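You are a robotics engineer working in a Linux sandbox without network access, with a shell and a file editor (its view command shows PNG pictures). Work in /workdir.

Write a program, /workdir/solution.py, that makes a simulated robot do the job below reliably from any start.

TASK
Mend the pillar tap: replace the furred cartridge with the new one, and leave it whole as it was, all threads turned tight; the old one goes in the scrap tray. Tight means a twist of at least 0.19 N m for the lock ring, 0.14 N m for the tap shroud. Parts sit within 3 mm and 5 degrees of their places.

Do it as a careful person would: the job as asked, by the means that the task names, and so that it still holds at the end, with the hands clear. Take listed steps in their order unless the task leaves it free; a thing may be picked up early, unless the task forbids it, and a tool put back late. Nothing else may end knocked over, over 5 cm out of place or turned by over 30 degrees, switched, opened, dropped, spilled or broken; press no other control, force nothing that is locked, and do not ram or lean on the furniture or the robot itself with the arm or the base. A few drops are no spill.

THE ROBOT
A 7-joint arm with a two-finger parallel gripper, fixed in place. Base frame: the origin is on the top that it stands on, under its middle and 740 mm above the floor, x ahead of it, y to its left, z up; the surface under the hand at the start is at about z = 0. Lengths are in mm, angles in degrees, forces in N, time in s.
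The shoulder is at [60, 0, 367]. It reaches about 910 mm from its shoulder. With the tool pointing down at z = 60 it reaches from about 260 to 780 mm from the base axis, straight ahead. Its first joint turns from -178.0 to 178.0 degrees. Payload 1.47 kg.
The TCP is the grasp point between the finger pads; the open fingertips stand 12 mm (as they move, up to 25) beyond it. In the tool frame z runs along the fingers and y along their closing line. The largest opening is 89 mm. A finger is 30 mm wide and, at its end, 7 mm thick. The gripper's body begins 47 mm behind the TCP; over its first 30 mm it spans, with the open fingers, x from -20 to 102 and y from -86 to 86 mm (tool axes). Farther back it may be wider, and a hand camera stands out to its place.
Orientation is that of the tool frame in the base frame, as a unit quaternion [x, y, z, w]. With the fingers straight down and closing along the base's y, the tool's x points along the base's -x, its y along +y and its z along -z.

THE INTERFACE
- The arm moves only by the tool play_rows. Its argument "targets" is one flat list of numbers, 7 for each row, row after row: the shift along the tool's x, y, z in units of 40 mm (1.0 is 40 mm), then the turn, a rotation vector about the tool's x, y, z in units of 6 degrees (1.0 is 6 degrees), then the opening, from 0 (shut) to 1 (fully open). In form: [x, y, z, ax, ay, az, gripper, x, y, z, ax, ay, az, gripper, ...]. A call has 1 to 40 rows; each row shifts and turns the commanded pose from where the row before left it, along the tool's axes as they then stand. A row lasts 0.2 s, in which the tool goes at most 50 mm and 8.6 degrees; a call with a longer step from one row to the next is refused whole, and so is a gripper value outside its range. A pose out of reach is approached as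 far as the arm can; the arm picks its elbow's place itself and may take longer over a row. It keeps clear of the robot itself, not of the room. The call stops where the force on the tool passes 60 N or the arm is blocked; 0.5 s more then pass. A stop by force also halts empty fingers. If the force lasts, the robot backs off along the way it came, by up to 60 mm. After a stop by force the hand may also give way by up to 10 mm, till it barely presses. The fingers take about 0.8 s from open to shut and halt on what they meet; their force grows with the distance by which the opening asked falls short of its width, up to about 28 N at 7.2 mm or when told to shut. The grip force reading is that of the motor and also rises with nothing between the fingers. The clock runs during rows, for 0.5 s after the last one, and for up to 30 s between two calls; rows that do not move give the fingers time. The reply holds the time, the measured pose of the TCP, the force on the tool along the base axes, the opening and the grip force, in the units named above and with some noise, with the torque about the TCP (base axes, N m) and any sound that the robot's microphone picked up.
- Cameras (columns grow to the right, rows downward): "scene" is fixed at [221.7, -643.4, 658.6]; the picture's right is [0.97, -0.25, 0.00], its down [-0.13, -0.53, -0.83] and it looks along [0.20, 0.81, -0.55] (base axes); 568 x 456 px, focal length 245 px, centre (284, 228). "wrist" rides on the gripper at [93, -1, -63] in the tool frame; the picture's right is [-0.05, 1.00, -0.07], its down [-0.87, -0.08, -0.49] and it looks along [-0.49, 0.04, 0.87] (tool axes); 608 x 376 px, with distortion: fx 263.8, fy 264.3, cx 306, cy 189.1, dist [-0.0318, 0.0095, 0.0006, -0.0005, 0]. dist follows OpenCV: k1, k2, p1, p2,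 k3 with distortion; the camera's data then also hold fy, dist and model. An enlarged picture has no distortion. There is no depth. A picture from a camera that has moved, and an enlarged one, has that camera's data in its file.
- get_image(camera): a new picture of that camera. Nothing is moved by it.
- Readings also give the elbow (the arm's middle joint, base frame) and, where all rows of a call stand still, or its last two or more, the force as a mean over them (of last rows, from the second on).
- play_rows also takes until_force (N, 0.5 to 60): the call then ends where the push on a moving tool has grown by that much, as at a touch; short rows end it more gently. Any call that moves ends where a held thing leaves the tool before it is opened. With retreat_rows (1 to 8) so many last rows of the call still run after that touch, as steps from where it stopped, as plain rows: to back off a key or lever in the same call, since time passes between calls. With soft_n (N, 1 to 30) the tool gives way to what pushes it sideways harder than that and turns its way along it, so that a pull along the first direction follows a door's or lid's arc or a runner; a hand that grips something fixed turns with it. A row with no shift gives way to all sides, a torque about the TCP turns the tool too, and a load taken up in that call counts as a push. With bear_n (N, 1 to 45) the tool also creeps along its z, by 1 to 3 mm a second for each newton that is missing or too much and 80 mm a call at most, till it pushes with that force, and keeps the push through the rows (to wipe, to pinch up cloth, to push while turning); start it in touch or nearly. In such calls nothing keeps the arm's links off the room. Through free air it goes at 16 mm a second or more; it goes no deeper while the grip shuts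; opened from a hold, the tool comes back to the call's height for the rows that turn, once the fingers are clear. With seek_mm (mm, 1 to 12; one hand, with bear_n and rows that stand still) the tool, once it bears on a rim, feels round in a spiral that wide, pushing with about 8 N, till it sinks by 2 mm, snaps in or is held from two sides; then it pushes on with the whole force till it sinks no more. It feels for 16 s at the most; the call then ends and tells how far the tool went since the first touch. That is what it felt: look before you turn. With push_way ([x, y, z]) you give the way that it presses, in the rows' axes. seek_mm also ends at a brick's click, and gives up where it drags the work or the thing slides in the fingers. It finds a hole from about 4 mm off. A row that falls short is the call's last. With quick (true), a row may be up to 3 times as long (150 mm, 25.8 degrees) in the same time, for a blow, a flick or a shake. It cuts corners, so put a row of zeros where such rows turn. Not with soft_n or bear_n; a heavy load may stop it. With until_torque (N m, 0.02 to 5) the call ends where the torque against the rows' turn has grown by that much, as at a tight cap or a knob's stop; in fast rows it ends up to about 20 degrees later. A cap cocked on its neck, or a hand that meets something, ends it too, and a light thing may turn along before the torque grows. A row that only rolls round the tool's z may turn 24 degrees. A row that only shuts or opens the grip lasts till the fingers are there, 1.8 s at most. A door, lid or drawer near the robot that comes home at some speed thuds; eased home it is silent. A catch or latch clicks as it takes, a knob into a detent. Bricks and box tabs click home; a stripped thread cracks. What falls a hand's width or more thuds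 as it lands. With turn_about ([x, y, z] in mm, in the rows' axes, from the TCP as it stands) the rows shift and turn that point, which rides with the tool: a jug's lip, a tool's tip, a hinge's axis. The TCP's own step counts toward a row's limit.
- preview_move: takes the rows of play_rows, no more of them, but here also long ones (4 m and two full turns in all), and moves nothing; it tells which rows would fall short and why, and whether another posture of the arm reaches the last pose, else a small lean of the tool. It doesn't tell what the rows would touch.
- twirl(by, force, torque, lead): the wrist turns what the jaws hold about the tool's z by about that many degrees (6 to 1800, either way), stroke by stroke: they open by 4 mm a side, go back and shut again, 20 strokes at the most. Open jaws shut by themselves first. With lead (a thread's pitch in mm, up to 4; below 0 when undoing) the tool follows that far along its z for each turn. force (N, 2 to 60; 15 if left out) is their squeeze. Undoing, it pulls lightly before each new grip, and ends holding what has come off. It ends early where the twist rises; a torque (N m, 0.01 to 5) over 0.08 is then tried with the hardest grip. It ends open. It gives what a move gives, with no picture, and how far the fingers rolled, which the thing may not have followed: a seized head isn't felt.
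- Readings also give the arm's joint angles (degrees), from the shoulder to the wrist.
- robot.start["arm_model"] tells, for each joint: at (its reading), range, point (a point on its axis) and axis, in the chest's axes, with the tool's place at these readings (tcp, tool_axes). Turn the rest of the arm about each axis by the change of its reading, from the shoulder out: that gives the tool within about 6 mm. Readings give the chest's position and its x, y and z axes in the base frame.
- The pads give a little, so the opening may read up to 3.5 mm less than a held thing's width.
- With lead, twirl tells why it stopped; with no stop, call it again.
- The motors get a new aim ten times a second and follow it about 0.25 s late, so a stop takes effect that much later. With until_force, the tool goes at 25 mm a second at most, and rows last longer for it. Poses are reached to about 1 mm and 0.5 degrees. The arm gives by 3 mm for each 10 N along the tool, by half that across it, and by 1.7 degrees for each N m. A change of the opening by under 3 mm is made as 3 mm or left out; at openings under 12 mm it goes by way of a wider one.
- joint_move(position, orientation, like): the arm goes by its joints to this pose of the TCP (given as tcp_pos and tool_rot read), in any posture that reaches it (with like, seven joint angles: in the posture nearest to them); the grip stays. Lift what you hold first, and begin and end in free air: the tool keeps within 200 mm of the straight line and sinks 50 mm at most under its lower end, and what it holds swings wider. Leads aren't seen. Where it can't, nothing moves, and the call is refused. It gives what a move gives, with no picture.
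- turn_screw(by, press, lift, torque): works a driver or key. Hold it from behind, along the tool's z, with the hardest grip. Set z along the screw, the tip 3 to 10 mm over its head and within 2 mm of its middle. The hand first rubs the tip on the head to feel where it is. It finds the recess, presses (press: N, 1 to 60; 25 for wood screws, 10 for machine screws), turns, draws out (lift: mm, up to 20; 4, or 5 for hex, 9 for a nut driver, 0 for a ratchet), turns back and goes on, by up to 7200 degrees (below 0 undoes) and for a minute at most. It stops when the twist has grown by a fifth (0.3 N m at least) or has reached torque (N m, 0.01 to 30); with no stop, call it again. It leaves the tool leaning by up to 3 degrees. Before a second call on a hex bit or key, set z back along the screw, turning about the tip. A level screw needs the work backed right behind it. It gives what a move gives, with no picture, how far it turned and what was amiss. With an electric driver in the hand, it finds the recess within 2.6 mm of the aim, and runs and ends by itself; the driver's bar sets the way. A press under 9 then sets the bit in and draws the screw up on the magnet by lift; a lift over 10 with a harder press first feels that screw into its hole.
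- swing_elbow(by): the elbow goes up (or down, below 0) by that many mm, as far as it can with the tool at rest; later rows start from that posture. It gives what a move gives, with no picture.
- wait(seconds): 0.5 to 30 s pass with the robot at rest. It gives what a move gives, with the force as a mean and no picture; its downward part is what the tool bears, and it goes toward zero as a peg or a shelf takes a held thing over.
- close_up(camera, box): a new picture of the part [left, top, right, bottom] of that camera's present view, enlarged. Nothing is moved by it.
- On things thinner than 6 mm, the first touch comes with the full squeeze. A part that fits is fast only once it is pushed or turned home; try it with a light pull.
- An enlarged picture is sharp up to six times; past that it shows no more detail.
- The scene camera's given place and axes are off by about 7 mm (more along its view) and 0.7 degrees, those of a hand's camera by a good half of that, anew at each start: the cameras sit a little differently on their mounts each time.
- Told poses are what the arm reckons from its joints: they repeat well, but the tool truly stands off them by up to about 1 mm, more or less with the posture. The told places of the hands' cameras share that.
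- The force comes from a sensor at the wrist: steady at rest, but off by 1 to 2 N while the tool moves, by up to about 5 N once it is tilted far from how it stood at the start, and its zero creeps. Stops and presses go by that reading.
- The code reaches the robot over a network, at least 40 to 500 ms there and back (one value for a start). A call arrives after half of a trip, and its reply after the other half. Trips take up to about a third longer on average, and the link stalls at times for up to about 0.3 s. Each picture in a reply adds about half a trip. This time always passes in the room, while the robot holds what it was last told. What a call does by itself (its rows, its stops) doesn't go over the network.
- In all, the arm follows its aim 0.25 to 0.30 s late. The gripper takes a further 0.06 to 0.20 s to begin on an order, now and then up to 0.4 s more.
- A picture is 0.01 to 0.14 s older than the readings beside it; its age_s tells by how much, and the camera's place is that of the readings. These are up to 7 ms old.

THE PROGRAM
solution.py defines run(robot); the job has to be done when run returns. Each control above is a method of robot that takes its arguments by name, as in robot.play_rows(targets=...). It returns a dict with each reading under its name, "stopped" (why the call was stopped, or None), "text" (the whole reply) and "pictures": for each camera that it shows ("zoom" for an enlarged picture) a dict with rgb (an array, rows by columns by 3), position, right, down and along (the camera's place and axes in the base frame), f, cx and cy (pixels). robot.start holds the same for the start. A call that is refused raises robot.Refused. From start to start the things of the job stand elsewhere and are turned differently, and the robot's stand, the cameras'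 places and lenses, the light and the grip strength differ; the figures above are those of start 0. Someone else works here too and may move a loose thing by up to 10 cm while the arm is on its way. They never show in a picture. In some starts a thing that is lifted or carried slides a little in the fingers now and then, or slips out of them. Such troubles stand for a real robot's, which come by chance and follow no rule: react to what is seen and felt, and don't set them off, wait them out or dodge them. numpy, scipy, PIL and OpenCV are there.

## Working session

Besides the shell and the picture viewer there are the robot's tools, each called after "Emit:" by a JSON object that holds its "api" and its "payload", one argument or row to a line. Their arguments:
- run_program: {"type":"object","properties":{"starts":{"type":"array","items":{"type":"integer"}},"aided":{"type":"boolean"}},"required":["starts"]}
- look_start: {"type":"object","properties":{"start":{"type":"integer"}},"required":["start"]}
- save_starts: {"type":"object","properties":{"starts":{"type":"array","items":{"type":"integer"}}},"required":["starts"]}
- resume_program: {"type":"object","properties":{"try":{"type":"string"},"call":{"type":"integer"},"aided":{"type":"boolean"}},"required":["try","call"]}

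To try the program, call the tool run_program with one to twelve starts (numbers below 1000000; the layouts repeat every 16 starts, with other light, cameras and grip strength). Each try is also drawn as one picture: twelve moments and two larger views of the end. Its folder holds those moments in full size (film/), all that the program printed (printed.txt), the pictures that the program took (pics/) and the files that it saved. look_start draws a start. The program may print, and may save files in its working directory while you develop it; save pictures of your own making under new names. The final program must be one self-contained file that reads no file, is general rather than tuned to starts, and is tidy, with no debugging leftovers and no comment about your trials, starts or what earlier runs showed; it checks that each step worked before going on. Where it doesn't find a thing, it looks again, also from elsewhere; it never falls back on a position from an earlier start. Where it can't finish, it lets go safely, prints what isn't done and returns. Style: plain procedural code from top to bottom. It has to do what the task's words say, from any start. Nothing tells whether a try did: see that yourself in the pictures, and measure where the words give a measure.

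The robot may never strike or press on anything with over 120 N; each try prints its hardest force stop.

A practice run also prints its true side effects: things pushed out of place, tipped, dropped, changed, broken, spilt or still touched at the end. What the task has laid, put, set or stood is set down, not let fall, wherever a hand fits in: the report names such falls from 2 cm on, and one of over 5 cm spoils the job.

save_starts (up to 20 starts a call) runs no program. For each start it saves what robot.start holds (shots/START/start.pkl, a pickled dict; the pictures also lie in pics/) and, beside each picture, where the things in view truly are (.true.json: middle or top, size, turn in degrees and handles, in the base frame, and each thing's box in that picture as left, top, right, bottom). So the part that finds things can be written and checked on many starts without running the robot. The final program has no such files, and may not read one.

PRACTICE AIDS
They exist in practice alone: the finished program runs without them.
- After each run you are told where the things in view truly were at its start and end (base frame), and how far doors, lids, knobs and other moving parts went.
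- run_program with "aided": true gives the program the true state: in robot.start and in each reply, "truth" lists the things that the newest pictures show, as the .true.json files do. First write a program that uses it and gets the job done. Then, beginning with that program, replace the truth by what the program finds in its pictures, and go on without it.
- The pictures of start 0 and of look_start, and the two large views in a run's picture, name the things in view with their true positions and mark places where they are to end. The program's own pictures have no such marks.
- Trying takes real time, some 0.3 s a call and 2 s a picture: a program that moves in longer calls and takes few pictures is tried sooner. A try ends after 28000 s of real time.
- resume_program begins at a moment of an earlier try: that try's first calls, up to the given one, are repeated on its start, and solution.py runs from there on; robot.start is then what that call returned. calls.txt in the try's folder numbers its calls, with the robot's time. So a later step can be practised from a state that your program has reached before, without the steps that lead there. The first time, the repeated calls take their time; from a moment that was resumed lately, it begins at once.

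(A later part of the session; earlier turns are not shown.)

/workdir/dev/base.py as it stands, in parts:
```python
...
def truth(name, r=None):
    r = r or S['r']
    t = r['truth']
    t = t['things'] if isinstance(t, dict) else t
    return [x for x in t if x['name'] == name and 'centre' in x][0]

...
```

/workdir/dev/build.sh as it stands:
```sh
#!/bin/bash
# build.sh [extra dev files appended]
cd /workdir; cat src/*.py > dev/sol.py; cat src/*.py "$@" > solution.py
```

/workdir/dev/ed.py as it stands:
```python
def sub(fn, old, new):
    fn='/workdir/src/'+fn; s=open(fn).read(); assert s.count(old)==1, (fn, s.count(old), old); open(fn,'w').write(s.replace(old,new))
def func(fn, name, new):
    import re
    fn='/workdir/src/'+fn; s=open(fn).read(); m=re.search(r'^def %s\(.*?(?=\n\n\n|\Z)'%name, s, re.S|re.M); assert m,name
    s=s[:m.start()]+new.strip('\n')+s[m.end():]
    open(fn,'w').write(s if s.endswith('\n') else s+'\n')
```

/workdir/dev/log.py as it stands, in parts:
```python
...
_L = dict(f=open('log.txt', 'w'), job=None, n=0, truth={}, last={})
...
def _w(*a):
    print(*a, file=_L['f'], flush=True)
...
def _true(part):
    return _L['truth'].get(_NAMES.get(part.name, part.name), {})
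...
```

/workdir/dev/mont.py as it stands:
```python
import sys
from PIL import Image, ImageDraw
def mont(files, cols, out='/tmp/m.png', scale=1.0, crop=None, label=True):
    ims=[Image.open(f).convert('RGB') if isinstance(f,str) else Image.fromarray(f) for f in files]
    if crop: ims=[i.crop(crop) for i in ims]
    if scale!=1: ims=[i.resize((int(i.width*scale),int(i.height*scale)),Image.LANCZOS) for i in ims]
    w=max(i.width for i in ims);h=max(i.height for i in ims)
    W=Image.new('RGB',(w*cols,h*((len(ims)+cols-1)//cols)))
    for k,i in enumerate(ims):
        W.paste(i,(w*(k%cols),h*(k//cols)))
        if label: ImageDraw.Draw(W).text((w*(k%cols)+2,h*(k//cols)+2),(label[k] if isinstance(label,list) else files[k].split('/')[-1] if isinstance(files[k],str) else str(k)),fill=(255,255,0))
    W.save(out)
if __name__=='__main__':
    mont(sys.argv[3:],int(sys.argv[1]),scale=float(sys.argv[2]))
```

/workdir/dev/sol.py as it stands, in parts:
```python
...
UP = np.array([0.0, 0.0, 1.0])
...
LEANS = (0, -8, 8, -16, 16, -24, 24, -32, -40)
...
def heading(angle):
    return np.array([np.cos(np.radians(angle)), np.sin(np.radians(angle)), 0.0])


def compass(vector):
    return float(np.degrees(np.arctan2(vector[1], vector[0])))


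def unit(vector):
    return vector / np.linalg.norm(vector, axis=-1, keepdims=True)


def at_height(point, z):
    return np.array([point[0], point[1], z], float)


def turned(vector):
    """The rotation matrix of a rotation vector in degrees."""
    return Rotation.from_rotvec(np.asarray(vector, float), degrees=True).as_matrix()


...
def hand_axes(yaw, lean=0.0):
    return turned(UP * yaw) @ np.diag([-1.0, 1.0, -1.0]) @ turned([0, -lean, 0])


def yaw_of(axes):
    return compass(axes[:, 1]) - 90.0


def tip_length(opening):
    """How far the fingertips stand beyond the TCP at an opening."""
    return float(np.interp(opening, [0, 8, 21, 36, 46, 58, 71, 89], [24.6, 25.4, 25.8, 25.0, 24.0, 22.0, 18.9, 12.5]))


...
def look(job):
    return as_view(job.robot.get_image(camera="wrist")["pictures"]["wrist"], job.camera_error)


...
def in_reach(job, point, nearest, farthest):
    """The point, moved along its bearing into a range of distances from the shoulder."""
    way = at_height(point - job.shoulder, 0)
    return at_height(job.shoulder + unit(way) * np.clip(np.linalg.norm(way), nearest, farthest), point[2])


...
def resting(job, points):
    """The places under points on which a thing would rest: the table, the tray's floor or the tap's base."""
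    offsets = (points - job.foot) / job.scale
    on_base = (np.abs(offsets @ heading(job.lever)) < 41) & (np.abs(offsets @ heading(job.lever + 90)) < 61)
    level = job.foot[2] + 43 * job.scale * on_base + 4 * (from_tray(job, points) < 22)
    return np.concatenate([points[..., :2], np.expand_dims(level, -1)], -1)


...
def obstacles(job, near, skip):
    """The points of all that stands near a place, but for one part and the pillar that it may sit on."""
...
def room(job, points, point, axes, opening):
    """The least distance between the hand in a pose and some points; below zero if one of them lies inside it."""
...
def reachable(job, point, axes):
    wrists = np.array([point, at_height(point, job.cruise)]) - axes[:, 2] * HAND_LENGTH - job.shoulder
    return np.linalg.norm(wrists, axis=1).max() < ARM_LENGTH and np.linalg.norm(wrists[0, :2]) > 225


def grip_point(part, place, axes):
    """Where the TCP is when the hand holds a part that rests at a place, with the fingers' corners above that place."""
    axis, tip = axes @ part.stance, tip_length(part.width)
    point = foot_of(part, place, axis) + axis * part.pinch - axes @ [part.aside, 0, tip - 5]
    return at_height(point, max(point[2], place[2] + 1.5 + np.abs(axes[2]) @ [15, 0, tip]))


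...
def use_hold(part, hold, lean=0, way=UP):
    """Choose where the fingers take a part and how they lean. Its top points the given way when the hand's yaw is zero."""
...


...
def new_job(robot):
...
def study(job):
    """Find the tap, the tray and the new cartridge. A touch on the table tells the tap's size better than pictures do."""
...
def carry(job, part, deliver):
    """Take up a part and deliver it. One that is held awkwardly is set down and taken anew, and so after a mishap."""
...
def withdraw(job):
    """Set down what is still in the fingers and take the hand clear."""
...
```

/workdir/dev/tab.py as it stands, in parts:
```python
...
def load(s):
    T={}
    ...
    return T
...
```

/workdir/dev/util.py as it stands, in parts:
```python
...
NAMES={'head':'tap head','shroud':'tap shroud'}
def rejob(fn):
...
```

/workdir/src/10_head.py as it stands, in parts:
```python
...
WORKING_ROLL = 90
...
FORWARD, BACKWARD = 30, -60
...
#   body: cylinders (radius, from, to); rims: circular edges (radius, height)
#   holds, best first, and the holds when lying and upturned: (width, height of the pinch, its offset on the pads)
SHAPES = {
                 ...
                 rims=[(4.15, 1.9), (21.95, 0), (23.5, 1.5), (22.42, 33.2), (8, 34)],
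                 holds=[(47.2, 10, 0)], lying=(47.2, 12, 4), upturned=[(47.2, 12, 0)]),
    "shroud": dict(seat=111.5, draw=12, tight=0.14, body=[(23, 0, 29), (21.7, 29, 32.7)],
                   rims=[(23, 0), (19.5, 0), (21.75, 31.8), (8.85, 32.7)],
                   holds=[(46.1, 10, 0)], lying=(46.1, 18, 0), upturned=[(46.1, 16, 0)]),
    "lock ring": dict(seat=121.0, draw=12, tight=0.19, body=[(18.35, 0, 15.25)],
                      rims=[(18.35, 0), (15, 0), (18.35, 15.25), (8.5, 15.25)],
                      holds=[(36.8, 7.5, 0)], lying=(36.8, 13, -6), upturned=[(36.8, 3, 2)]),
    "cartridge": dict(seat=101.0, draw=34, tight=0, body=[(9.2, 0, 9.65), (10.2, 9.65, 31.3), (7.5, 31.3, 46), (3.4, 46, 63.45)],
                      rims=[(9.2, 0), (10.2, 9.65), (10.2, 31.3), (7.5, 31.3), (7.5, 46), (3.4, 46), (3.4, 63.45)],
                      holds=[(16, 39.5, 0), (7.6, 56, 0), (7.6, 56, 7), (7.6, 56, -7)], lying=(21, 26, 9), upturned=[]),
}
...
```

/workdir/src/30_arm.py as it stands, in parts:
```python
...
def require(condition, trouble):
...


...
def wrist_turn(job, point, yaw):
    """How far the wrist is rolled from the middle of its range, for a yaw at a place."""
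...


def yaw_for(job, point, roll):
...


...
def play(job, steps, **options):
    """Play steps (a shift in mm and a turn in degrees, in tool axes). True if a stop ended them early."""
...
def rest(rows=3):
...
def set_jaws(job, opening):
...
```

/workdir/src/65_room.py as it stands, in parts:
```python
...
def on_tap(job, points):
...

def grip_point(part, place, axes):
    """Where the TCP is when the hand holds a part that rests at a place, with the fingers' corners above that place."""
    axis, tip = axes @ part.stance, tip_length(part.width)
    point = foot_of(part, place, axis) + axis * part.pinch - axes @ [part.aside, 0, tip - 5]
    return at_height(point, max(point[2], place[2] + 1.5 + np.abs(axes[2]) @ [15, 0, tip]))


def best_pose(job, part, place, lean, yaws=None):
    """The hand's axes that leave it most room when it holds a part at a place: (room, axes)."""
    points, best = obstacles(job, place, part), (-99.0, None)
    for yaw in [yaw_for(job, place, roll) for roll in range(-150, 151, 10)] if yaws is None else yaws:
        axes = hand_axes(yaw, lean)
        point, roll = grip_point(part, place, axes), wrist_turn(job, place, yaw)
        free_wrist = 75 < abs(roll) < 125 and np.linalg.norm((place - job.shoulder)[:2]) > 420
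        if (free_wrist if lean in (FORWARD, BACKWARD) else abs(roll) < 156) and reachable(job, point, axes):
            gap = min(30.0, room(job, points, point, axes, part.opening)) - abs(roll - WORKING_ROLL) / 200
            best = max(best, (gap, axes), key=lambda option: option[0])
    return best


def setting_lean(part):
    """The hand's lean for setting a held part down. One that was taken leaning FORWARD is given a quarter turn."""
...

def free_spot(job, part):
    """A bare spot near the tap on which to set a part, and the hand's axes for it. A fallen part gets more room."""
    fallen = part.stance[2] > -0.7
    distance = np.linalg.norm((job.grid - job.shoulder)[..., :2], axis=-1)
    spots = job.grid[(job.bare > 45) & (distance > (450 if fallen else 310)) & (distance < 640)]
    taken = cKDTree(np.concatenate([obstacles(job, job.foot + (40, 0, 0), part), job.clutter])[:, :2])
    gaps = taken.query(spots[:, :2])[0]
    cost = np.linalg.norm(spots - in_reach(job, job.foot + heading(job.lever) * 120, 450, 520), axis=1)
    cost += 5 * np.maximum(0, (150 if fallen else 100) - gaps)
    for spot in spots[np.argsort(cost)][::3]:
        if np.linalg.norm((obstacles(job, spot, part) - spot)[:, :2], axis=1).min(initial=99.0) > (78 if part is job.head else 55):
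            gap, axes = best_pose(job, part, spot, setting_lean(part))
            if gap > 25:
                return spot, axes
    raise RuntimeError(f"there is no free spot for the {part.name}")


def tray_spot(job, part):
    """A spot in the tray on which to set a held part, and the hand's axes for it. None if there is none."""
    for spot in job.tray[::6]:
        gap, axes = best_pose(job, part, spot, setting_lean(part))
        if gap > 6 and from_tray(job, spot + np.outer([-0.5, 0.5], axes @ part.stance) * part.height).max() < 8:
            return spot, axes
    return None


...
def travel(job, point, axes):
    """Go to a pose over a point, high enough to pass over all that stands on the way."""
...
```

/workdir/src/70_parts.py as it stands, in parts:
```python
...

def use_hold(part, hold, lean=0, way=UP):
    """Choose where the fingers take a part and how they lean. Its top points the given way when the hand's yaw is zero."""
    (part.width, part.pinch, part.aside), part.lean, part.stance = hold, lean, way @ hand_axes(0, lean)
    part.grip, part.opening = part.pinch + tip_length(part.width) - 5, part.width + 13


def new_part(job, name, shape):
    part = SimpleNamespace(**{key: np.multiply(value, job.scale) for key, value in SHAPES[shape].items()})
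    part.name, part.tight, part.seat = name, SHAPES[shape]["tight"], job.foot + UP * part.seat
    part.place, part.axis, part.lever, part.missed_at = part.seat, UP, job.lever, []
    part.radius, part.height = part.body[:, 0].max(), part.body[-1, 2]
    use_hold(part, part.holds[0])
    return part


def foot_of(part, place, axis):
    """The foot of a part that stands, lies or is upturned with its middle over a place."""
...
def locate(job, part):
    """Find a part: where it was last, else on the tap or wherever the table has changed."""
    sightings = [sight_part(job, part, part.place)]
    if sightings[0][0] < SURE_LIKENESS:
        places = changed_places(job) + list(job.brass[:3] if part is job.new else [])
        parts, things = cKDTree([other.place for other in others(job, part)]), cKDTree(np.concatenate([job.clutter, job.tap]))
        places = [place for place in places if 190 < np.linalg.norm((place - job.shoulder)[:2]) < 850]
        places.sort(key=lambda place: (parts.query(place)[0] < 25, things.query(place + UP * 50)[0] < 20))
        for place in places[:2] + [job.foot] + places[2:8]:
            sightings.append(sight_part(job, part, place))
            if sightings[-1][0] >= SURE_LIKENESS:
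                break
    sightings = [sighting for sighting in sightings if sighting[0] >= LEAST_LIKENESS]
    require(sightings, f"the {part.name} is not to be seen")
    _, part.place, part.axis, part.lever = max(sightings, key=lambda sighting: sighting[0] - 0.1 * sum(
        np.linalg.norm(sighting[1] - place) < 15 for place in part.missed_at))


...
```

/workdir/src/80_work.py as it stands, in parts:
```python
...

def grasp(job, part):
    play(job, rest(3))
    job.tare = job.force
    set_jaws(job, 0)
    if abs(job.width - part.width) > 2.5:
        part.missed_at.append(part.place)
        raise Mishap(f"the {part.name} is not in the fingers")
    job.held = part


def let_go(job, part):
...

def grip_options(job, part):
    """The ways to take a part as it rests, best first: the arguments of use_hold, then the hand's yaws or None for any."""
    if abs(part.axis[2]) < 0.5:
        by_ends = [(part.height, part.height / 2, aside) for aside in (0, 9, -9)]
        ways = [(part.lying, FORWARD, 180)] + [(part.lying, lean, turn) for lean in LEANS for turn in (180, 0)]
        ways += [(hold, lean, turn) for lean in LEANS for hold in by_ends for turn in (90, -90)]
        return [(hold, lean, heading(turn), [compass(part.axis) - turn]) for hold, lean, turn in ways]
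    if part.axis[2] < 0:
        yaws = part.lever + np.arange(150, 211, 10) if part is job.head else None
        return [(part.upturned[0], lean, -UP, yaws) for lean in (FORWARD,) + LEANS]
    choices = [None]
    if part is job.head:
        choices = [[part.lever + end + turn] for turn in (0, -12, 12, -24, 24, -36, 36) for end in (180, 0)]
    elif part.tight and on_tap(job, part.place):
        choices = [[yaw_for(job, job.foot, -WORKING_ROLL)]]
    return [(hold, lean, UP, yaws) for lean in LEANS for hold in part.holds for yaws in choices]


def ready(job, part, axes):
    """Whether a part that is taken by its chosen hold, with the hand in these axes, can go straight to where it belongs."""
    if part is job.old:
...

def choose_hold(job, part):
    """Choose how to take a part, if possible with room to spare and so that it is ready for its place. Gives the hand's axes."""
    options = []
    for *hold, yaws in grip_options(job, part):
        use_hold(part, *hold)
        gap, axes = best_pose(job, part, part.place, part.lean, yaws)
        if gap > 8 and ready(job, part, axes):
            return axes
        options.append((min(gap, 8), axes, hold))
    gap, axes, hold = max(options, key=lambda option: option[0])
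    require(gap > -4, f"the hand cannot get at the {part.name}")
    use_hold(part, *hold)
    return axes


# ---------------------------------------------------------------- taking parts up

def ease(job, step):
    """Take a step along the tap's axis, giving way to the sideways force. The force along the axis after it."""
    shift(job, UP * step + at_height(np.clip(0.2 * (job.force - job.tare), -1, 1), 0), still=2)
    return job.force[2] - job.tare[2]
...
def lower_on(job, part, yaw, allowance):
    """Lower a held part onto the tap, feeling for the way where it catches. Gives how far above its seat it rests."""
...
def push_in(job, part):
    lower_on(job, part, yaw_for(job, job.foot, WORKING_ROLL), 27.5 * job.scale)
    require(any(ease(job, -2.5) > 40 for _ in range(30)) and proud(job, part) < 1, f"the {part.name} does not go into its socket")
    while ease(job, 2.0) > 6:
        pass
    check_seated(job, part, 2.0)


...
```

View /tmp/m.png

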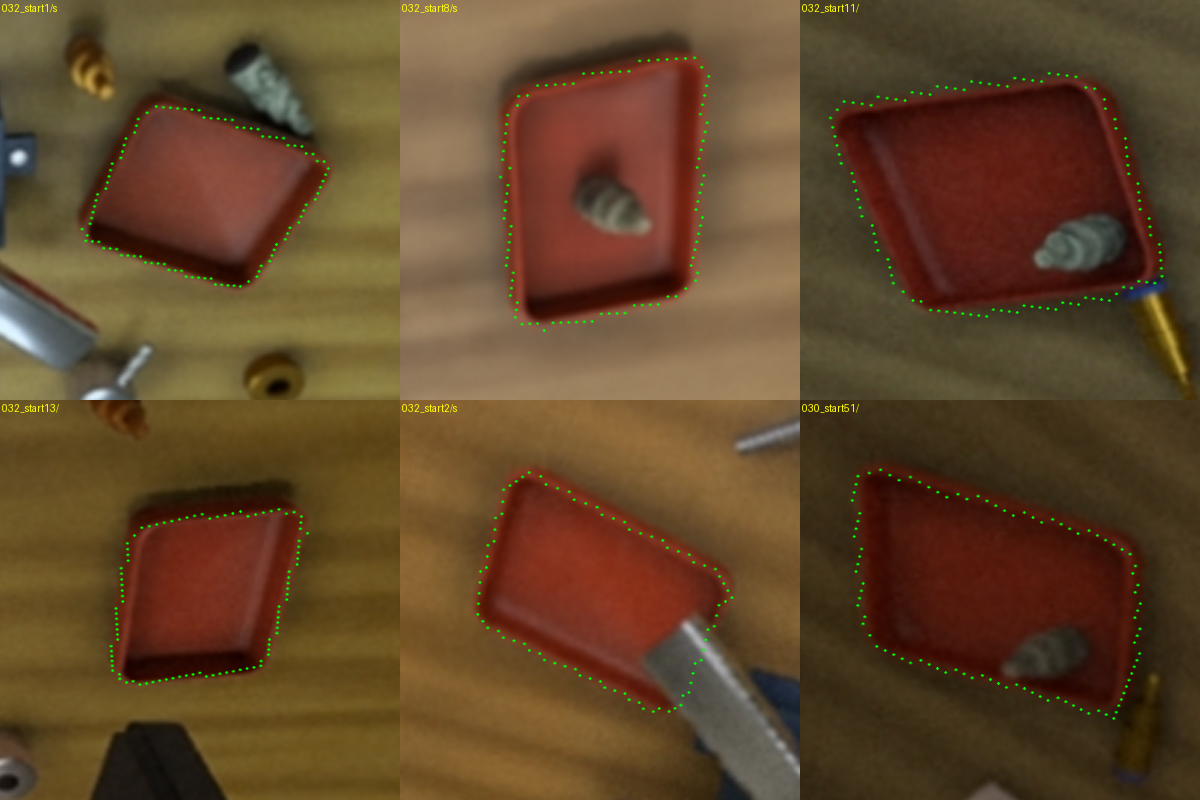

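```bash
cd /workdir && cat > dev/t2.py <<'EOF'
from util import *
from multiprocessing import Pool
def gap_of(job,p,pts,hold,lean,turn,bank=0,extra=13):
    use_hold(p,np.array(hold)*job.scale,lean,heading(turn)); p.opening=p.width+extra
    yaw=compass(p.axis)-turn; ax=turned(p.axis*bank)@hand_axes(yaw,lean); pt=grip_point(p,p.place,ax)
    if abs(wrist_turn(job,p.place,yaw))>156 or not reachable(job,pt,ax): return -99
    return room(job,pts,pt,ax,p.opening)
def one(r):
    job=rejob(sorted(glob.glob('runs/%s/survey*.pkl'%r))[0]); rng=np.random.default_rng(1); p=job.new
    for n,q in job.parts.items():
        t=job.truth.get(NAMES.get(n,n))
        if t: q.place=at_height(t['centre'],job.foot[2])
    job.old.place=job.tray[0]
    low=obstacles(job,job.foot+(40,0,0),p); off=low-job.foot
    spout=(off@heading(job.spout)>30)&(abs(off@heading(job.spout+90))<18)&((abs(off@heading(job.lever))>43*job.scale)|(abs(off@heading(job.lever+90))>63*job.scale))
    low=cKDTree(low[(off[:,2]<26)&~spout][:,:2]); out=[]
    def touch(c,a): return min(low.query((c+a*(z-31.7))[:2])[0]-rr for z,rr in ((2,9),(12,10),(22,10),(30,10),(44,7),(62,3)))<0.5
    while len(out)<40:
        s=job.brass[0]+(job.foot-job.brass[0])*rng.uniform(0,.6)*(rng.random()<.4)
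        c=at_height(s+rng.normal(0,35,3),job.foot[2]); a=heading(rng.uniform(0,360)); o=c-job.foot
        if touch(c,a) or (abs(o@heading(job.lever))<45 and abs(o@heading(job.lever+90))<65): continue
        d=np.cross(UP,a); n=int(rng.exponential(70))
        for k in range(n):
            if not touch(c+d,a): c=c+d; continue
            for t in (3,-3):
                if not touch(c+d,turned(UP*t)@a) and k%4==0: a=turned(UP*t)@a; c=c+d; d=np.cross(UP,a); break
        p.place,p.axis=resting(job,c),a; pts=obstacles(job,p.place,p)
        g=[max(gap_of(job,p,pts,(21,26,9),l,t) for l in LEANS for t in (0,180)),
           max(gap_of(job,p,pts,(21,26,9),l,t,0,7) for l in LEANS+(32,40) for t in (0,180)),
           max(gap_of(job,p,pts,(63.45,31.7,s),l,t,0,7) for l,s in [(0,9),(0,-9)]+[(l,l/4) for l in LEANS+(32,40)] for t in (90,-90)),
           max(gap_of(job,p,pts,h,l,t,0,7) for h in ((7.6,66,0),(19,-7,0)) for l in (0,8,-8) for t in (0,180)),
           max(gap_of(job,p,pts,(21,26,9),l,t,b,7) for l in LEANS+(32,40) for t in (0,180) for b in (15,-15)),
           max(gap_of(job,p,pts,(w,z,l/4),l,t,0,7) for w,z in ((19,6),(21,16),(21,27),(16,40),(7.6,57)) for l in LEANS+(32,40,-50) for t in (0,180))]
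        out.append(g)
    return out
G=np.concatenate(Pool(6).map(one,('032_start1','032_start8','032_start11','032_start13','032_start2','030_start51','032_start53')))
for cols in ([0],[1],[1,2],[1,2,3],[1,2,4],[1,2,3,4],[2,5],[2,3,5],[2,4,5],[1,2,3,4,5]): print(cols,[(G[:,cols].max(1)>t).mean().round(2) for t in (-2,1,3,6)])
EOF
nproc; time python3 dev/t2.py
```

```text
2
[0] [np.float64(0.68), np.float64(0.6), np.float64(0.54), np.float64(0.46)]
[1] [np.float64(0.69), np.float64(0.61), np.float64(0.56), np.float64(0.48)]
[1, 2] [np.float64(0.74), np.float64(0.66), np.float64(0.61), np.float64(0.5)]
[1, 2, 3] [np.float64(0.79), np.float64(0.72), np.float64(0.69), np.float64(0.6)]
[1, 2, 4] [np.float64(0.83), np.float64(0.75), np.float64(0.7), np.float64(0.62)]
[1, 2, 3, 4] [np.float64(0.85), np.float64(0.8), np.float64(0.76), np.float64(0.69)]
[2, 5] [np.float64(0.79), np.float64(0.72), np.float64(0.69), np.float64(0.62)]
[2, 3, 5] [np.float64(0.8), np.float64(0.74), np.float64(0.72), np.float64(0.64)]
[2, 4, 5] [np.float64(0.84), np.float64(0.78), np.float64(0.74), np.float64(0.68)]
[1, 2, 3, 4, 5] [np.float64(0.85), np.float64(0.8), np.float64(0.77), np.float64(0.69)]
real	3m44.828s
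user	6m38.156s
sys	0m0.606s
```

```bash
cd /workdir && cat > dev/t.py <<'EOF'
from ed import *
sub('10_head.py','lying=(47.2, 12, 4)','lying=[(47.2, 12, 4)]')
sub('10_head.py','lying=(46.1, 18, 0)','lying=[(46.1, 18, 0)]')
sub('10_head.py','lying=(36.8, 13, -6)','lying=[(36.8, 13, -6)]')
sub('10_head.py',''' lying=(21, 26, 9), upturned=[]),''','''
                      lying=[(21, 26, 9), (20, -6, 0), (7.6, 66, 0)], upturned=[]),''')
sub('10_head.py','#   holds, best first, and the holds when lying and upturned:','#   holds when standing, lying and upturned, best first:')
sub('65_room.py','np.abs(axes[2]) @ [15, 0, tip]','np.abs(axes[2]) @ [15, part.opening / 2 + 7, tip]')
func('65_room.py','best_pose','''
def best_pose(job, part, place, lean, yaws=None, bank=0):
    """The hand's axes that leave it most room when it holds a part at a place, banked about the part's axis: (room, axes)."""
    points, best = obstacles(job, place, part), (-99.0, None)
    for yaw in [yaw_for(job, place, roll) for roll in range(-150, 151, 10)] if yaws is None else yaws:
        axes = hand_axes(yaw, lean) @ turned(part.stance * bank)
        point, roll = grip_point(part, place, axes), wrist_turn(job, place, yaw_of(axes))
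        free_wrist = 75 < abs(roll) < 125 and np.linalg.norm((place - job.shoulder)[:2]) > 420
        if (free_wrist if lean in (FORWARD, BACKWARD) else abs(roll) < 156) and reachable(job, point, axes):
            gap = min(30.0, room(job, points, point, axes, part.opening)) - abs(roll - WORKING_ROLL) / 200
            best = max(best, (gap, axes), key=lambda option: option[0])
    return best
''')
sub('65_room.py','''def free_spot(job, part):''','''def setting_yaws(job, part, spot):
    """The yaws for setting a held part down so that it can be taken for a quarter turn. None if it will stand upright."""
    way = hand_axes(0, setting_lean(part)) @ part.stance
    if way[2] > 0.5:
        return None
    yaws = [yaw_for(job, spot, roll) for roll in (90, 100, 110, -90, -100, -110)]
    return [yaw - compass(-way) * (way[2] > -0.5) for yaw in yaws if best_pose(job, part, spot, FORWARD, [yaw])[0] > 20]


def free_spot(job, part):''')
sub('65_room.py','''    fallen = part.stance[2] > -0.7
''','''    fallen = part.axis[2] < 0.5
''')
sub('65_room.py','''            gap, axes = best_pose(job, part, spot, setting_lean(part))
            if gap > 25''','''            gap, axes = best_pose(job, part, spot, setting_lean(part), setting_yaws(job, part, spot))
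            if gap > 25''')
sub('65_room.py','''    """A spot in the tray on which to set a held part, and the hand's axes for it. None if there is none."""
    for spot in job.tray[::6]:
''','''    """A spot near the tray's middle on which to set a held part, and the hand's axes for it. None if there is none."""
    for spot in job.tray[np.linalg.norm(job.tray - job.tray[:1], axis=1) < 13 + abs(part.lean)][::3]:
''')
func('70_parts.py','use_hold','''
def use_hold(part, hold, lean=0, way=UP):
    """Choose where the fingers take a part and how they lean. Its top points the given way when the hand's yaw is zero."""
    (part.width, part.pinch, part.aside), part.lean, part.stance = hold, lean, way @ hand_axes(0, lean)
    part.grip, part.opening = part.pinch + tip_length(part.width) - 5, part.width + (13 if way[2] else 8)
''')
sub('70_parts.py','part.lever, part.missed_at =','part.lever, part.attempts =')
sub('70_parts.py','for place in part.missed_at))','for place, _ in part.attempts))')
func('80_work.py','grasp','''
def grasp(job, part):
    play(job, rest(3))
    job.tare = job.force
    set_jaws(job, 0)
    require(abs(job.width - part.width) < 2.5, f"the {part.name} is not in the fingers")
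    job.held, part.attempts = part, []
''')
func('80_work.py','grip_options','''
def grip_options(job, part):
    """The ways to take a part as it rests, best first: the arguments of use_hold, the hand's yaws (None for any) and its bank."""
    if abs(part.axis[2]) < 0.5:
        ways = [(part.lying[0], FORWARD, 180, 0)]
        ways += [(part.lying[0], lean, turn, bank) for bank in (0, 14, -14) for lean in LEANS for turn in (180, 0)]
        ways += [(hold, lean, turn, 0) for lean in LEANS[:3] for hold in part.lying[1:] for turn in (180, 0)]
        ways += [((part.height, part.height / 2, aside), lean, turn, 0) for turn in (90, -90)
                 for lean, aside in [(lean, lean / 4) for lean in LEANS] + [(0, 9), (0, -9)]]
        return [(hold, lean, heading(turn), [compass(part.axis) - turn], bank) for hold, lean, turn, bank in ways]
    if part.axis[2] < 0:
        yaws = part.lever + np.arange(150, 211, 10) if part is job.head else None
        return [(part.upturned[0], lean, -UP, yaws, 0) for lean in (FORWARD,) + LEANS]
    choices = [None]
    if part is job.head:
        choices = [[part.lever + end + turn] for turn in (0, -12, 12, -24, 24, -36, 36) for end in (180, 0)]
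    elif part.tight and on_tap(job, part.place):
        choices = [[yaw_for(job, job.foot, -WORKING_ROLL)]]
    return [(hold, lean, UP, yaws, 0) for lean in LEANS for hold in np.roll(part.holds, -(abs(lean) > 10), 0) for yaws in choices]
''')
func('80_work.py','choose_hold','''
def choose_hold(job, part):
    """Choose how to take a part, if possible with room to spare and so that it is ready for its place. Gives the hand's axes.

    A way that has failed at this place counts as one with less room."""
    failed = [number for place, number in part.attempts if np.linalg.norm(place - part.place) < 5]
    options = []
    for number, (hold, lean, way, yaws, bank) in enumerate(grip_options(job, part)):
        use_hold(part, hold, lean, way)
        gap, axes = best_pose(job, part, part.place, lean, yaws, bank)
        if gap > -4:
            options.append((min(gap, 8) + (gap > 8 and ready(job, part, axes)) - 5 * failed.count(number), number, axes, hold, lean, way))
            if options[-1][0] > 8:
                break
    require(options, f"the hand cannot get at the {part.name}")
    _, number, axes, *hold = max(options, key=lambda option: option[0])
    use_hold(part, *hold)
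    part.attempts.append((part.place, None if on_tap(job, part.place) else number))
    return axes
''')
sub('80_work.py','''    lower_on(job, part, yaw_for(job, job.foot, WORKING_ROLL), 27.5 * job.scale)''','''    lower_on(job, part, yaw_for(job, job.foot, wrist_turn(job, job.position, yaw_of(job.axes))), 27.5 * job.scale)''')
EOF
python3 dev/t.py && dev/build.sh && cat > dev/t2.py <<'EOF'
from util import *
import time
for r,n in (('032_start1',243),('032_start8',272),('032_start8',292),('032_start13',308),('032_start13',334),('032_start11',274),('032_start13',226)):
    job=rejob(sorted(glob.glob('runs/%s/survey*.pkl'%r))[0]); d=pickle.load(open('runs/%s/sight%04d.pkl'%(r,n),'rb'))
    for nm,q in job.parts.items():
        t=d['truth'].get(NAMES.get(nm,nm))
        if t: q.place=at_height(t['centre'],job.foot[2])
    p=job.parts[d['name']]; _,p.place,p.axis,_=d['out']
    for k in range(2):
        t0=time.time()
        try: ax=choose_hold(job,p)
        except Mishap as e: print(r,e); break
        pt=grip_point(p,p.place,ax); c=(foot_of(p,p.place,p.axis)+p.axis*p.pinch-pt)@ax
        print(r,p.attempts[-1][1],p.lean,np.round([p.width,p.pinch,p.aside]),'bank',ax[2,1].round(2),'room %.1f'%room(job,obstacles(job,p.place,p),pt,ax,p.opening),'pinch in tool',c,'tip %.1f'%tip_length(p.width),'%.1fs'%(time.time()-t0),end=' ')
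        sp,a2=free_spot(job,p); print('->',sp.round(),'roll %.0f'%wrist_turn(job,sp,yaw_of(a2)),'next %.0f'%wrist_turn(job,sp,compass(a2@p.stance)+180),'%.1fs'%(time.time()-t0))
for r in ('032_start11','030_start51','032_start8'):
    job=rejob(sorted(glob.glob('runs/%s/survey*.pkl'%r))[0])
    for nm,q in job.parts.items():
        t=job.truth.get(NAMES.get(nm,nm))
        if t and q is not job.old: q.place=at_height(t['centre'],job.foot[2])
    job.new.place=job.brass[0]; p=job.old; t0=time.time(); ax=choose_hold(job,p); sp,a2=tray_spot(job,p)
    print(r,p.lean,p.pinch,sp,job.truth['scrap tray']['centre'],wrist_turn(job,sp,yaw_of(a2)),time.time()-t0)
EOF
python3 dev/t2.py
```

```text
032_start1 38 0 [21. 26.  9.] bank -0.24 room 9.5 pinch in tool [ 9.09  0.31 22.03] tip 25.8 0.6s -> [ 455. -221.   -7.] roll 90 next -90 0.7s
032_start1 40 -8 [21. 26.  9.] bank -0.24 room 8.9 pinch in tool [ 8.49  1.08 25.1 ] tip 25.8 0.8s -> [ 455. -221.   -7.] roll 90 next -90 0.9s
032_start8 33 -32 [21. 26.  9.] bank -0.24 room 6.1 pinch in tool [ 2.16  3.15 31.49] tip 25.8 0.7s -> [ 538. -258.   -8.] roll -90 next -90 0.7s
032_start8 35 -40 [21. 26.  9.] bank -0.24 room 3.1 pinch in tool [-0.64  3.68 32.1 ] tip 25.8 0.7s -> [ 558. -228.   -8.] roll 90 next 90 1.6s
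032_start8 33 -32 [21. 26.  9.] bank -0.24 room 3.9 pinch in tool [ 2.16  3.15 31.49] tip 25.8 0.7s -> [ 538. -258.   -8.] roll -90 next -90 0.7s
032_start8 35 -40 [21. 26.  9.] bank -0.24 room 3.0 pinch in tool [-0.64  3.68 32.1 ] tip 25.8 0.7s -> [ 558. -228.   -8.] roll 90 next 90 1.6s
032_start13 56 0 [19. -6.  0.] bank 0.0 room 12.2 pinch in tool [ 0.    0.   20.74] tip 25.7 0.7s -> [ 591. -351.   -9.] roll 80 next -100 0.9s
032_start13 64 8 [19. -6.  0.] bank 0.0 room 23.4 pinch in tool [-0.    0.   20.74] tip 25.7 0.7s -> [ 591. -351.   -9.] roll 70 next -110 0.9s
032_start13 2 0 [20. 25.  9.] bank 0.0 room 40.5 pinch in tool [ 8.64  0.   20.77] tip 25.8 0.7s -> [ 591. -351.   -9.] roll 90 next -90 0.9s
032_start13 4 -8 [20. 25.  9.] bank 0.0 room 40.6 pinch in tool [ 8.64  0.   20.77] tip 25.8 0.7s -> [ 591. -351.   -9.] roll 90 next -90 0.9s
032_start11 2 0 [22. 28. 10.] bank 0.0 room 14.2 pinch in tool [ 9.59  0.   20.73] tip 25.7 0.8s -> [ 492. -440.   -1.] roll 90 next -90 0.8s
032_start11 4 -8 [22. 28. 10.] bank 0.0 room 20.8 pinch in tool [ 9.59  0.   20.73] tip 25.7 0.8s -> [ 492. -440.   -1.] roll 90 next -90 0.8s
032_start13 3 -8 [20. 25.  9.] bank 0.0 room 49.4 pinch in tool [ 8.64 -0.   20.77] tip 25.8 0.2s -> [ 591. -351.   -9.] roll 90 next 90 0.4s
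032_start13 6 8 [20. 25.  9.] bank 0.0 room 48.3 pinch in tool [ 8.64  0.   20.77] tip 25.8 0.4s -> [ 591. -351.   -9.] roll 90 next -90 0.6s
032_start11 -8 59.67882483834621 [ 769.86 -219.77    2.8 ] [780.0, -229.0, 11.0] 20.0 1.9950425624847412
030_start51 -8 37.76303634589836 [787.08  94.37   3.4 ] [787.0, 95.0, 11.0] 0.0 1.221020221710205
032_start8 0 38.840069669095925 [720.04 182.12  -4.4 ] [721.0, 184.0, 5.0] 0.0 0.6278460025787354
```

```bash
cd /workdir && cat > dev/t.py <<'EOF'
from ed import *
func('65_room.py','grip_point','''
def grip_point(part, place, axes):
    """Where the TCP is when the hand holds a part that rests at a place, with the fingers' corners above that place."""
    axis, tip = axes @ part.stance, tip_length(part.width)
    point = foot_of(part, place, axis) + axis * part.pinch - axes @ [part.aside, 0, tip - 5]
    lowest = place[2] + 1.5 + np.abs(axes[2]) @ [15, part.opening / 2 + 7, tip]
    return point + max(0, lowest - point[2]) * unit(axes @ (axes[2] * [1, 0, 1]))
''')
sub('80_work.py','''        ways = [(part.lying[0], FORWARD, 180, 0)]
        ways += [(part.lying[0], lean, turn, bank) for bank in (0, 14, -14) for lean in LEANS for turn in (180, 0)]
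        ways += [(hold, lean, turn, 0) for lean in LEANS[:3] for hold in part.lying[1:] for turn in (180, 0)]
        ways += [((part.height, part.height / 2, aside), lean, turn, 0) for turn in (90, -90)
                 for lean, aside in [(lean, lean / 4) for lean in LEANS] + [(0, 9), (0, -9)]]
''','''        slants = [(lean, lean / 4) for lean in LEANS] + [(0, 9), (0, -9)]
        ways = [(part.lying[0], FORWARD, 180, 0)]
        ways += [((*part.lying[0, :2], aside), lean, turn, bank) for bank in (0, 14, -14) for lean, aside in slants for turn in (180, 0)]
        ways += [(hold, lean, turn, 0) for lean in LEANS[:3] for hold in part.lying[1:] for turn in (180, 0)]
        ways += [((part.height, part.height / 2, aside), lean, turn, 0) for lean, aside in slants for turn in (90, -90)]
''')
EOF
python3 dev/t.py && dev/build.sh && python3 dev/t2.py | head -8 && cat > dev/e15.py <<'EOF'


def _run(robot):
    job = new_job(robot); study(job); part = job.new
    rng = np.random.default_rng(int(abs(job.camera.f) * 1000) + 5)
    carry(job, part, lambda job, part: None); home = at_height(job.brass[0], job.foot[2])
    for k in range(3):
        p = home + (job.foot - home) * rng.uniform(0, .25) + rng.normal(0, 15, 3)
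        axes = hand_axes(yaw_for(job, p, 90)); p = in_reach(job, p, 300, 690)
        travel(job, p, axes)
        let_go(job, part); play(job, rest(15)); look(job); play(job, rest(1)); part.place = at_height(p, job.foot[2])
        t = _true(part); _w('DROP', (p - job.foot).round(), '->', (np.array(t.get('centre', job.foot)) - job.foot).round(), t.get('tilt'))
        n = _L['n']
        carry(job, part, lambda job, part: None); print('recovered', k, 'calls', _L['n'] - n)
    withdraw(job)
EOF
dev/build.sh dev/log.py dev/e15.py
```

```text
032_start1 46 0 [21. 26.  0.] bank -0.24 room 8.6 pinch in tool [ 0.   -0.   22.06] tip 25.8 3.2s -> [ 455. -221.   -7.] roll 90 next -90 3.3s
032_start1 48 -8 [21. 26. -2.] bank -0.24 room 8.6 pinch in tool [-2.42  0.   23.74] tip 25.8 3.4s -> [ 455. -221.   -7.] roll 90 next -90 3.5s
032_start8 37 -32 [21. 26. -8.] bank -0.24 room 3.7 pinch in tool [-10.3    0.    24.47] tip 25.8 0.7s -> [ 538. -258.   -8.] roll -90 next -90 0.8s
032_start8 39 -40 [ 21.  26. -10.] bank -0.24 room 3.6 pinch in tool [-12.23   0.    23.44] tip 25.8 0.7s -> [ 568. -238.   -8.] roll 90 next 90 2.0s
032_start8 39 -40 [ 21.  26. -10.] bank -0.24 room 3.0 pinch in tool [-12.23   0.    23.44] tip 25.8 0.7s -> [ 568. -238.   -8.] roll 90 next 90 2.0s
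032_start8 37 -32 [21. 26. -8.] bank -0.24 room 1.4 pinch in tool [-10.3   -0.    24.47] tip 25.8 0.8s -> [ 538. -258.   -8.] roll -90 next -90 0.8s
032_start13 44 0 [20. 25. -9.] bank 0.24 room 12.2 pinch in tool [-9.    0.   22.43] tip 25.8 0.8s -> [ 591. -351.   -9.] roll 90 next -90 1.0s
032_start13 68 0 [19. -6.  0.] bank 0.0 room 12.2 pinch in tool [ 0.    0.   20.74] tip 25.7 0.8s -> [ 591. -351.   -9.] roll 80 next -100 1.0s
```

Emit:
{"api": "run_program", "payload": {
  "starts": [0,1,6,8,10,13],
  "aided": true
}}

```text
start 0: the program ran to its end; ended at 128 s after 70 calls; force stops 0; side effects: none; picture: runs/033_start0/film.png
truly, at the start (base frame, mm): new cartridge middle [614.0, 179.0, 32.0], turned -95.0 degrees; tap shroud middle [468.0, 89.0, 128.0], turned 137.0 degrees; tap head middle [465.0, 72.0, 162.0], turned -10.0 degrees; scrap tray top [652.0, 56.0, 4.0], turned 122.0 degrees; shampoo flask middle [277.0, -57.0, 60.0], turned -4.0 degrees; scrap tray middle [652.0, 56.0, 11.0], turned 122.0 degrees
truly, at the end (base frame, mm): new cartridge middle [490.0, 187.0, 16.0], turned -88.0 degrees; tap shroud middle [468.0, 89.0, 128.0], turned 137.0 degrees; tap head middle [465.0, 72.0, 162.0], turned -10.0 degrees; scrap tray top [652.0, 56.0, 4.0], turned 122.0 degrees; leaflet middle [571.0, 366.0, 132.0], turned -8.0 degrees; scrap tray middle [652.0, 56.0, 11.0], turned 122.0 degrees
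FAILED Mishap('the new cartridge slipped') ['travel', 'move', 'play', 'require'] 134

start 1: the program ran to its end; ended at 1084 s after 501 calls; force stops 0; side effects: none; picture: runs/033_start1/film.png
truly, at the start (base frame, mm): new cartridge middle [462.0, 184.0, 25.0], turned -49.0 degrees; tap shroud middle [364.0, 108.0, 122.0], turned 98.0 degrees; tap head middle [367.0, 91.0, 157.0], turned 10.0 degrees; scrap tray top [546.0, 108.0, -3.0], turned -14.0 degrees; shampoo flask middle [293.0, -141.0, 53.0], turned -17.0 degrees; scrap tray middle [546.0, 108.0, 6.0], turned -14.0 degrees
truly, at the end (base frame, mm): new cartridge middle [514.0, -63.0, 25.0], turned -74.0 degrees; tap shroud middle [364.0, 108.0, 122.0], turned 98.0 degrees; tap head middle [367.0, 91.0, 157.0], turned 10.0 degrees; scrap tray top [562.0, 90.0, -3.0], turned -9.0 degrees; scrap tray middle [562.0, 90.0, 6.0], turned -9.0 degrees; shampoo flask middle [293.0, -141.0, 53.0], turned -17.0 degrees
Trying again, as the new cartridge slipped
recovered 0 calls 194
Trying again, as something is in the hand's way
Trying again, as something is in the hand's way
Trying again, as something is in the hand's way
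recovered 1 calls 144
recovered 2 calls 68

start 6: the program ran to its end; ended at 905 s after 417 calls; force stops 0; side effects: none; picture: runs/033_start6/film.png
truly, at the start (base frame, mm): new cartridge middle [592.0, 31.0, 28.0], turned 161.0 degrees; tap shroud middle [419.0, 78.0, 124.0], turned 162.0 degrees; tap head middle [418.0, 60.0, 158.0], turned -4.0 degrees; scrap tray top [656.0, -21.0, -1.0], turned 84.0 degrees; leaflet middle [539.0, 291.0, 132.0], turned -18.0 degrees
truly, at the end (base frame, mm): new cartridge middle [624.0, 140.0, 6.0], turned 55.0 degrees; tap shroud middle [419.0, 78.0, 124.0], turned 162.0 degrees; tap head middle [418.0, 60.0, 158.0], turned -4.0 degrees; scrap tray top [656.0, -21.0, -1.0], turned 84.0 degrees; leaflet middle [539.0, 291.0, 132.0], turned -18.0 degrees; scrap tray middle [656.0, -21.0, 7.0], turned 84.0 degrees; shampoo flask middle [255.0, -156.0, 56.0], turned -7.0 degrees; hand wash flask middle [133.0, 262.0, 56.0], turned -14.0 degrees
recovered 0 calls 137
recovered 1 calls 102
Trying again, as the hand cannot get at the new cartridge
Trying again, as the hand cannot get at the new cartridge
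Trying again, as the hand cannot get at the new cartridge
Trying again, as the hand cannot get at the new cartridge
Trying again, as the hand cannot get at the new cartridge
FAILED Mishap('the hand cannot get at the new cartridge') ['carry', 'wrapped', 'choose_hold', 'require'] 134

start 8: the program ran to its end; ended at 1401 s after 684 calls; force stops 0; side effects: none; picture: runs/033_start8/film.png
truly, at the start (base frame, mm): new cartridge middle [461.0, -5.0, 24.0], turned -173.0 degrees; tap shroud middle [529.0, 82.0, 119.0], turned -109.0 degrees; tap head middle [531.0, 65.0, 152.0], turned 7.0 degrees; scrap tray top [721.0, 184.0, -3.0], turned -80.0 degrees; shampoo flask middle [434.0, -174.0, 52.0], turned 20.0 degrees
truly, at the end (base frame, mm): new cartridge middle [623.0, -281.0, 3.0], turned -148.0 degrees; tap shroud middle [529.0, 82.0, 119.0], turned -109.0 degrees; tap head middle [531.0, 65.0, 152.0], turned 7.0 degrees; shampoo flask middle [434.0, -174.0, 52.0], turned 20.0 degrees
Trying again, as the new cartridge slipped
Trying again, as something is in the hand's way
Trying again, as something is in the hand's way
Trying again, as something is in the hand's way
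Trying again, as something is in the hand's way
recovered 0 calls 196
recovered 1 calls 98
Trying again, as the new cartridge slipped
Trying again, as the new cartridge slipped
Trying again, as the new cartridge slipped
Trying again, as the new cartridge slipped
Trying again, as the new cartridge slipped
FAILED Mishap('the hand cannot get at the new cartridge') ['carry', 'wrapped', 'choose_hold', 'require'] 134

start 10: the program ran to its end; ended at 792 s after 384 calls; force stops 0; side effects: none; picture: runs/033_start10/film.png
truly, at the start (base frame, mm): new cartridge middle [405.0, 153.0, 22.0], turned 162.0 degrees; tap shroud middle [470.0, 264.0, 111.0], turned 101.0 degrees; tap head middle [474.0, 248.0, 143.0], turned 13.0 degrees; scrap tray top [742.0, 305.0, -4.0], turned 30.0 degrees; shampoo flask middle [400.0, 51.0, 52.0], turned 18.0 degrees; leaflet middle [496.0, 482.0, 116.0], turned 14.0 degrees
truly, at the end (base frame, mm): new cartridge middle [520.0, 103.0, 22.0], turned -156.0 degrees; tap shroud middle [470.0, 264.0, 111.0], turned 101.0 degrees; tap head middle [474.0, 248.0, 143.0], turned 13.0 degrees; scrap tray top [742.0, 305.0, -4.0], turned 30.0 degrees; shampoo flask middle [400.0, 51.0, 52.0], turned 18.0 degrees
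recovered 0 calls 94
recovered 1 calls 97
recovered 2 calls 98

start 13: the program ran to its end; ended at 624 s after 340 calls; force stops 0; side effects: none; picture: runs/033_start13/film.png
truly, at the start (base frame, mm): new cartridge middle [645.0, 12.0, 23.0], turned -178.0 degrees; tap shroud middle [461.0, 9.0, 114.0], turned -10.0 degrees; tap head middle [458.0, -8.0, 148.0], turned -10.0 degrees; scrap tray top [688.0, -108.0, -4.0], turned 90.0 degrees; shampoo flask middle [259.0, -211.0, 52.0], turned -79.0 degrees
truly, at the end (base frame, mm): new cartridge middle [451.0, -160.0, 23.0], turned -150.0 degrees; tap shroud middle [461.0, 9.0, 114.0], turned -10.0 degrees; tap head middle [458.0, -8.0, 148.0], turned -10.0 degrees; scrap tray top [688.0, -108.0, -4.0], turned 90.0 degrees; shampoo flask middle [259.0, -211.0, 52.0], turned -79.0 degrees; scrap tray middle [688.0, -108.0, 4.0], turned 90.0 degrees
recovered 0 calls 98
recovered 1 calls 99
recovered 2 calls 47
```

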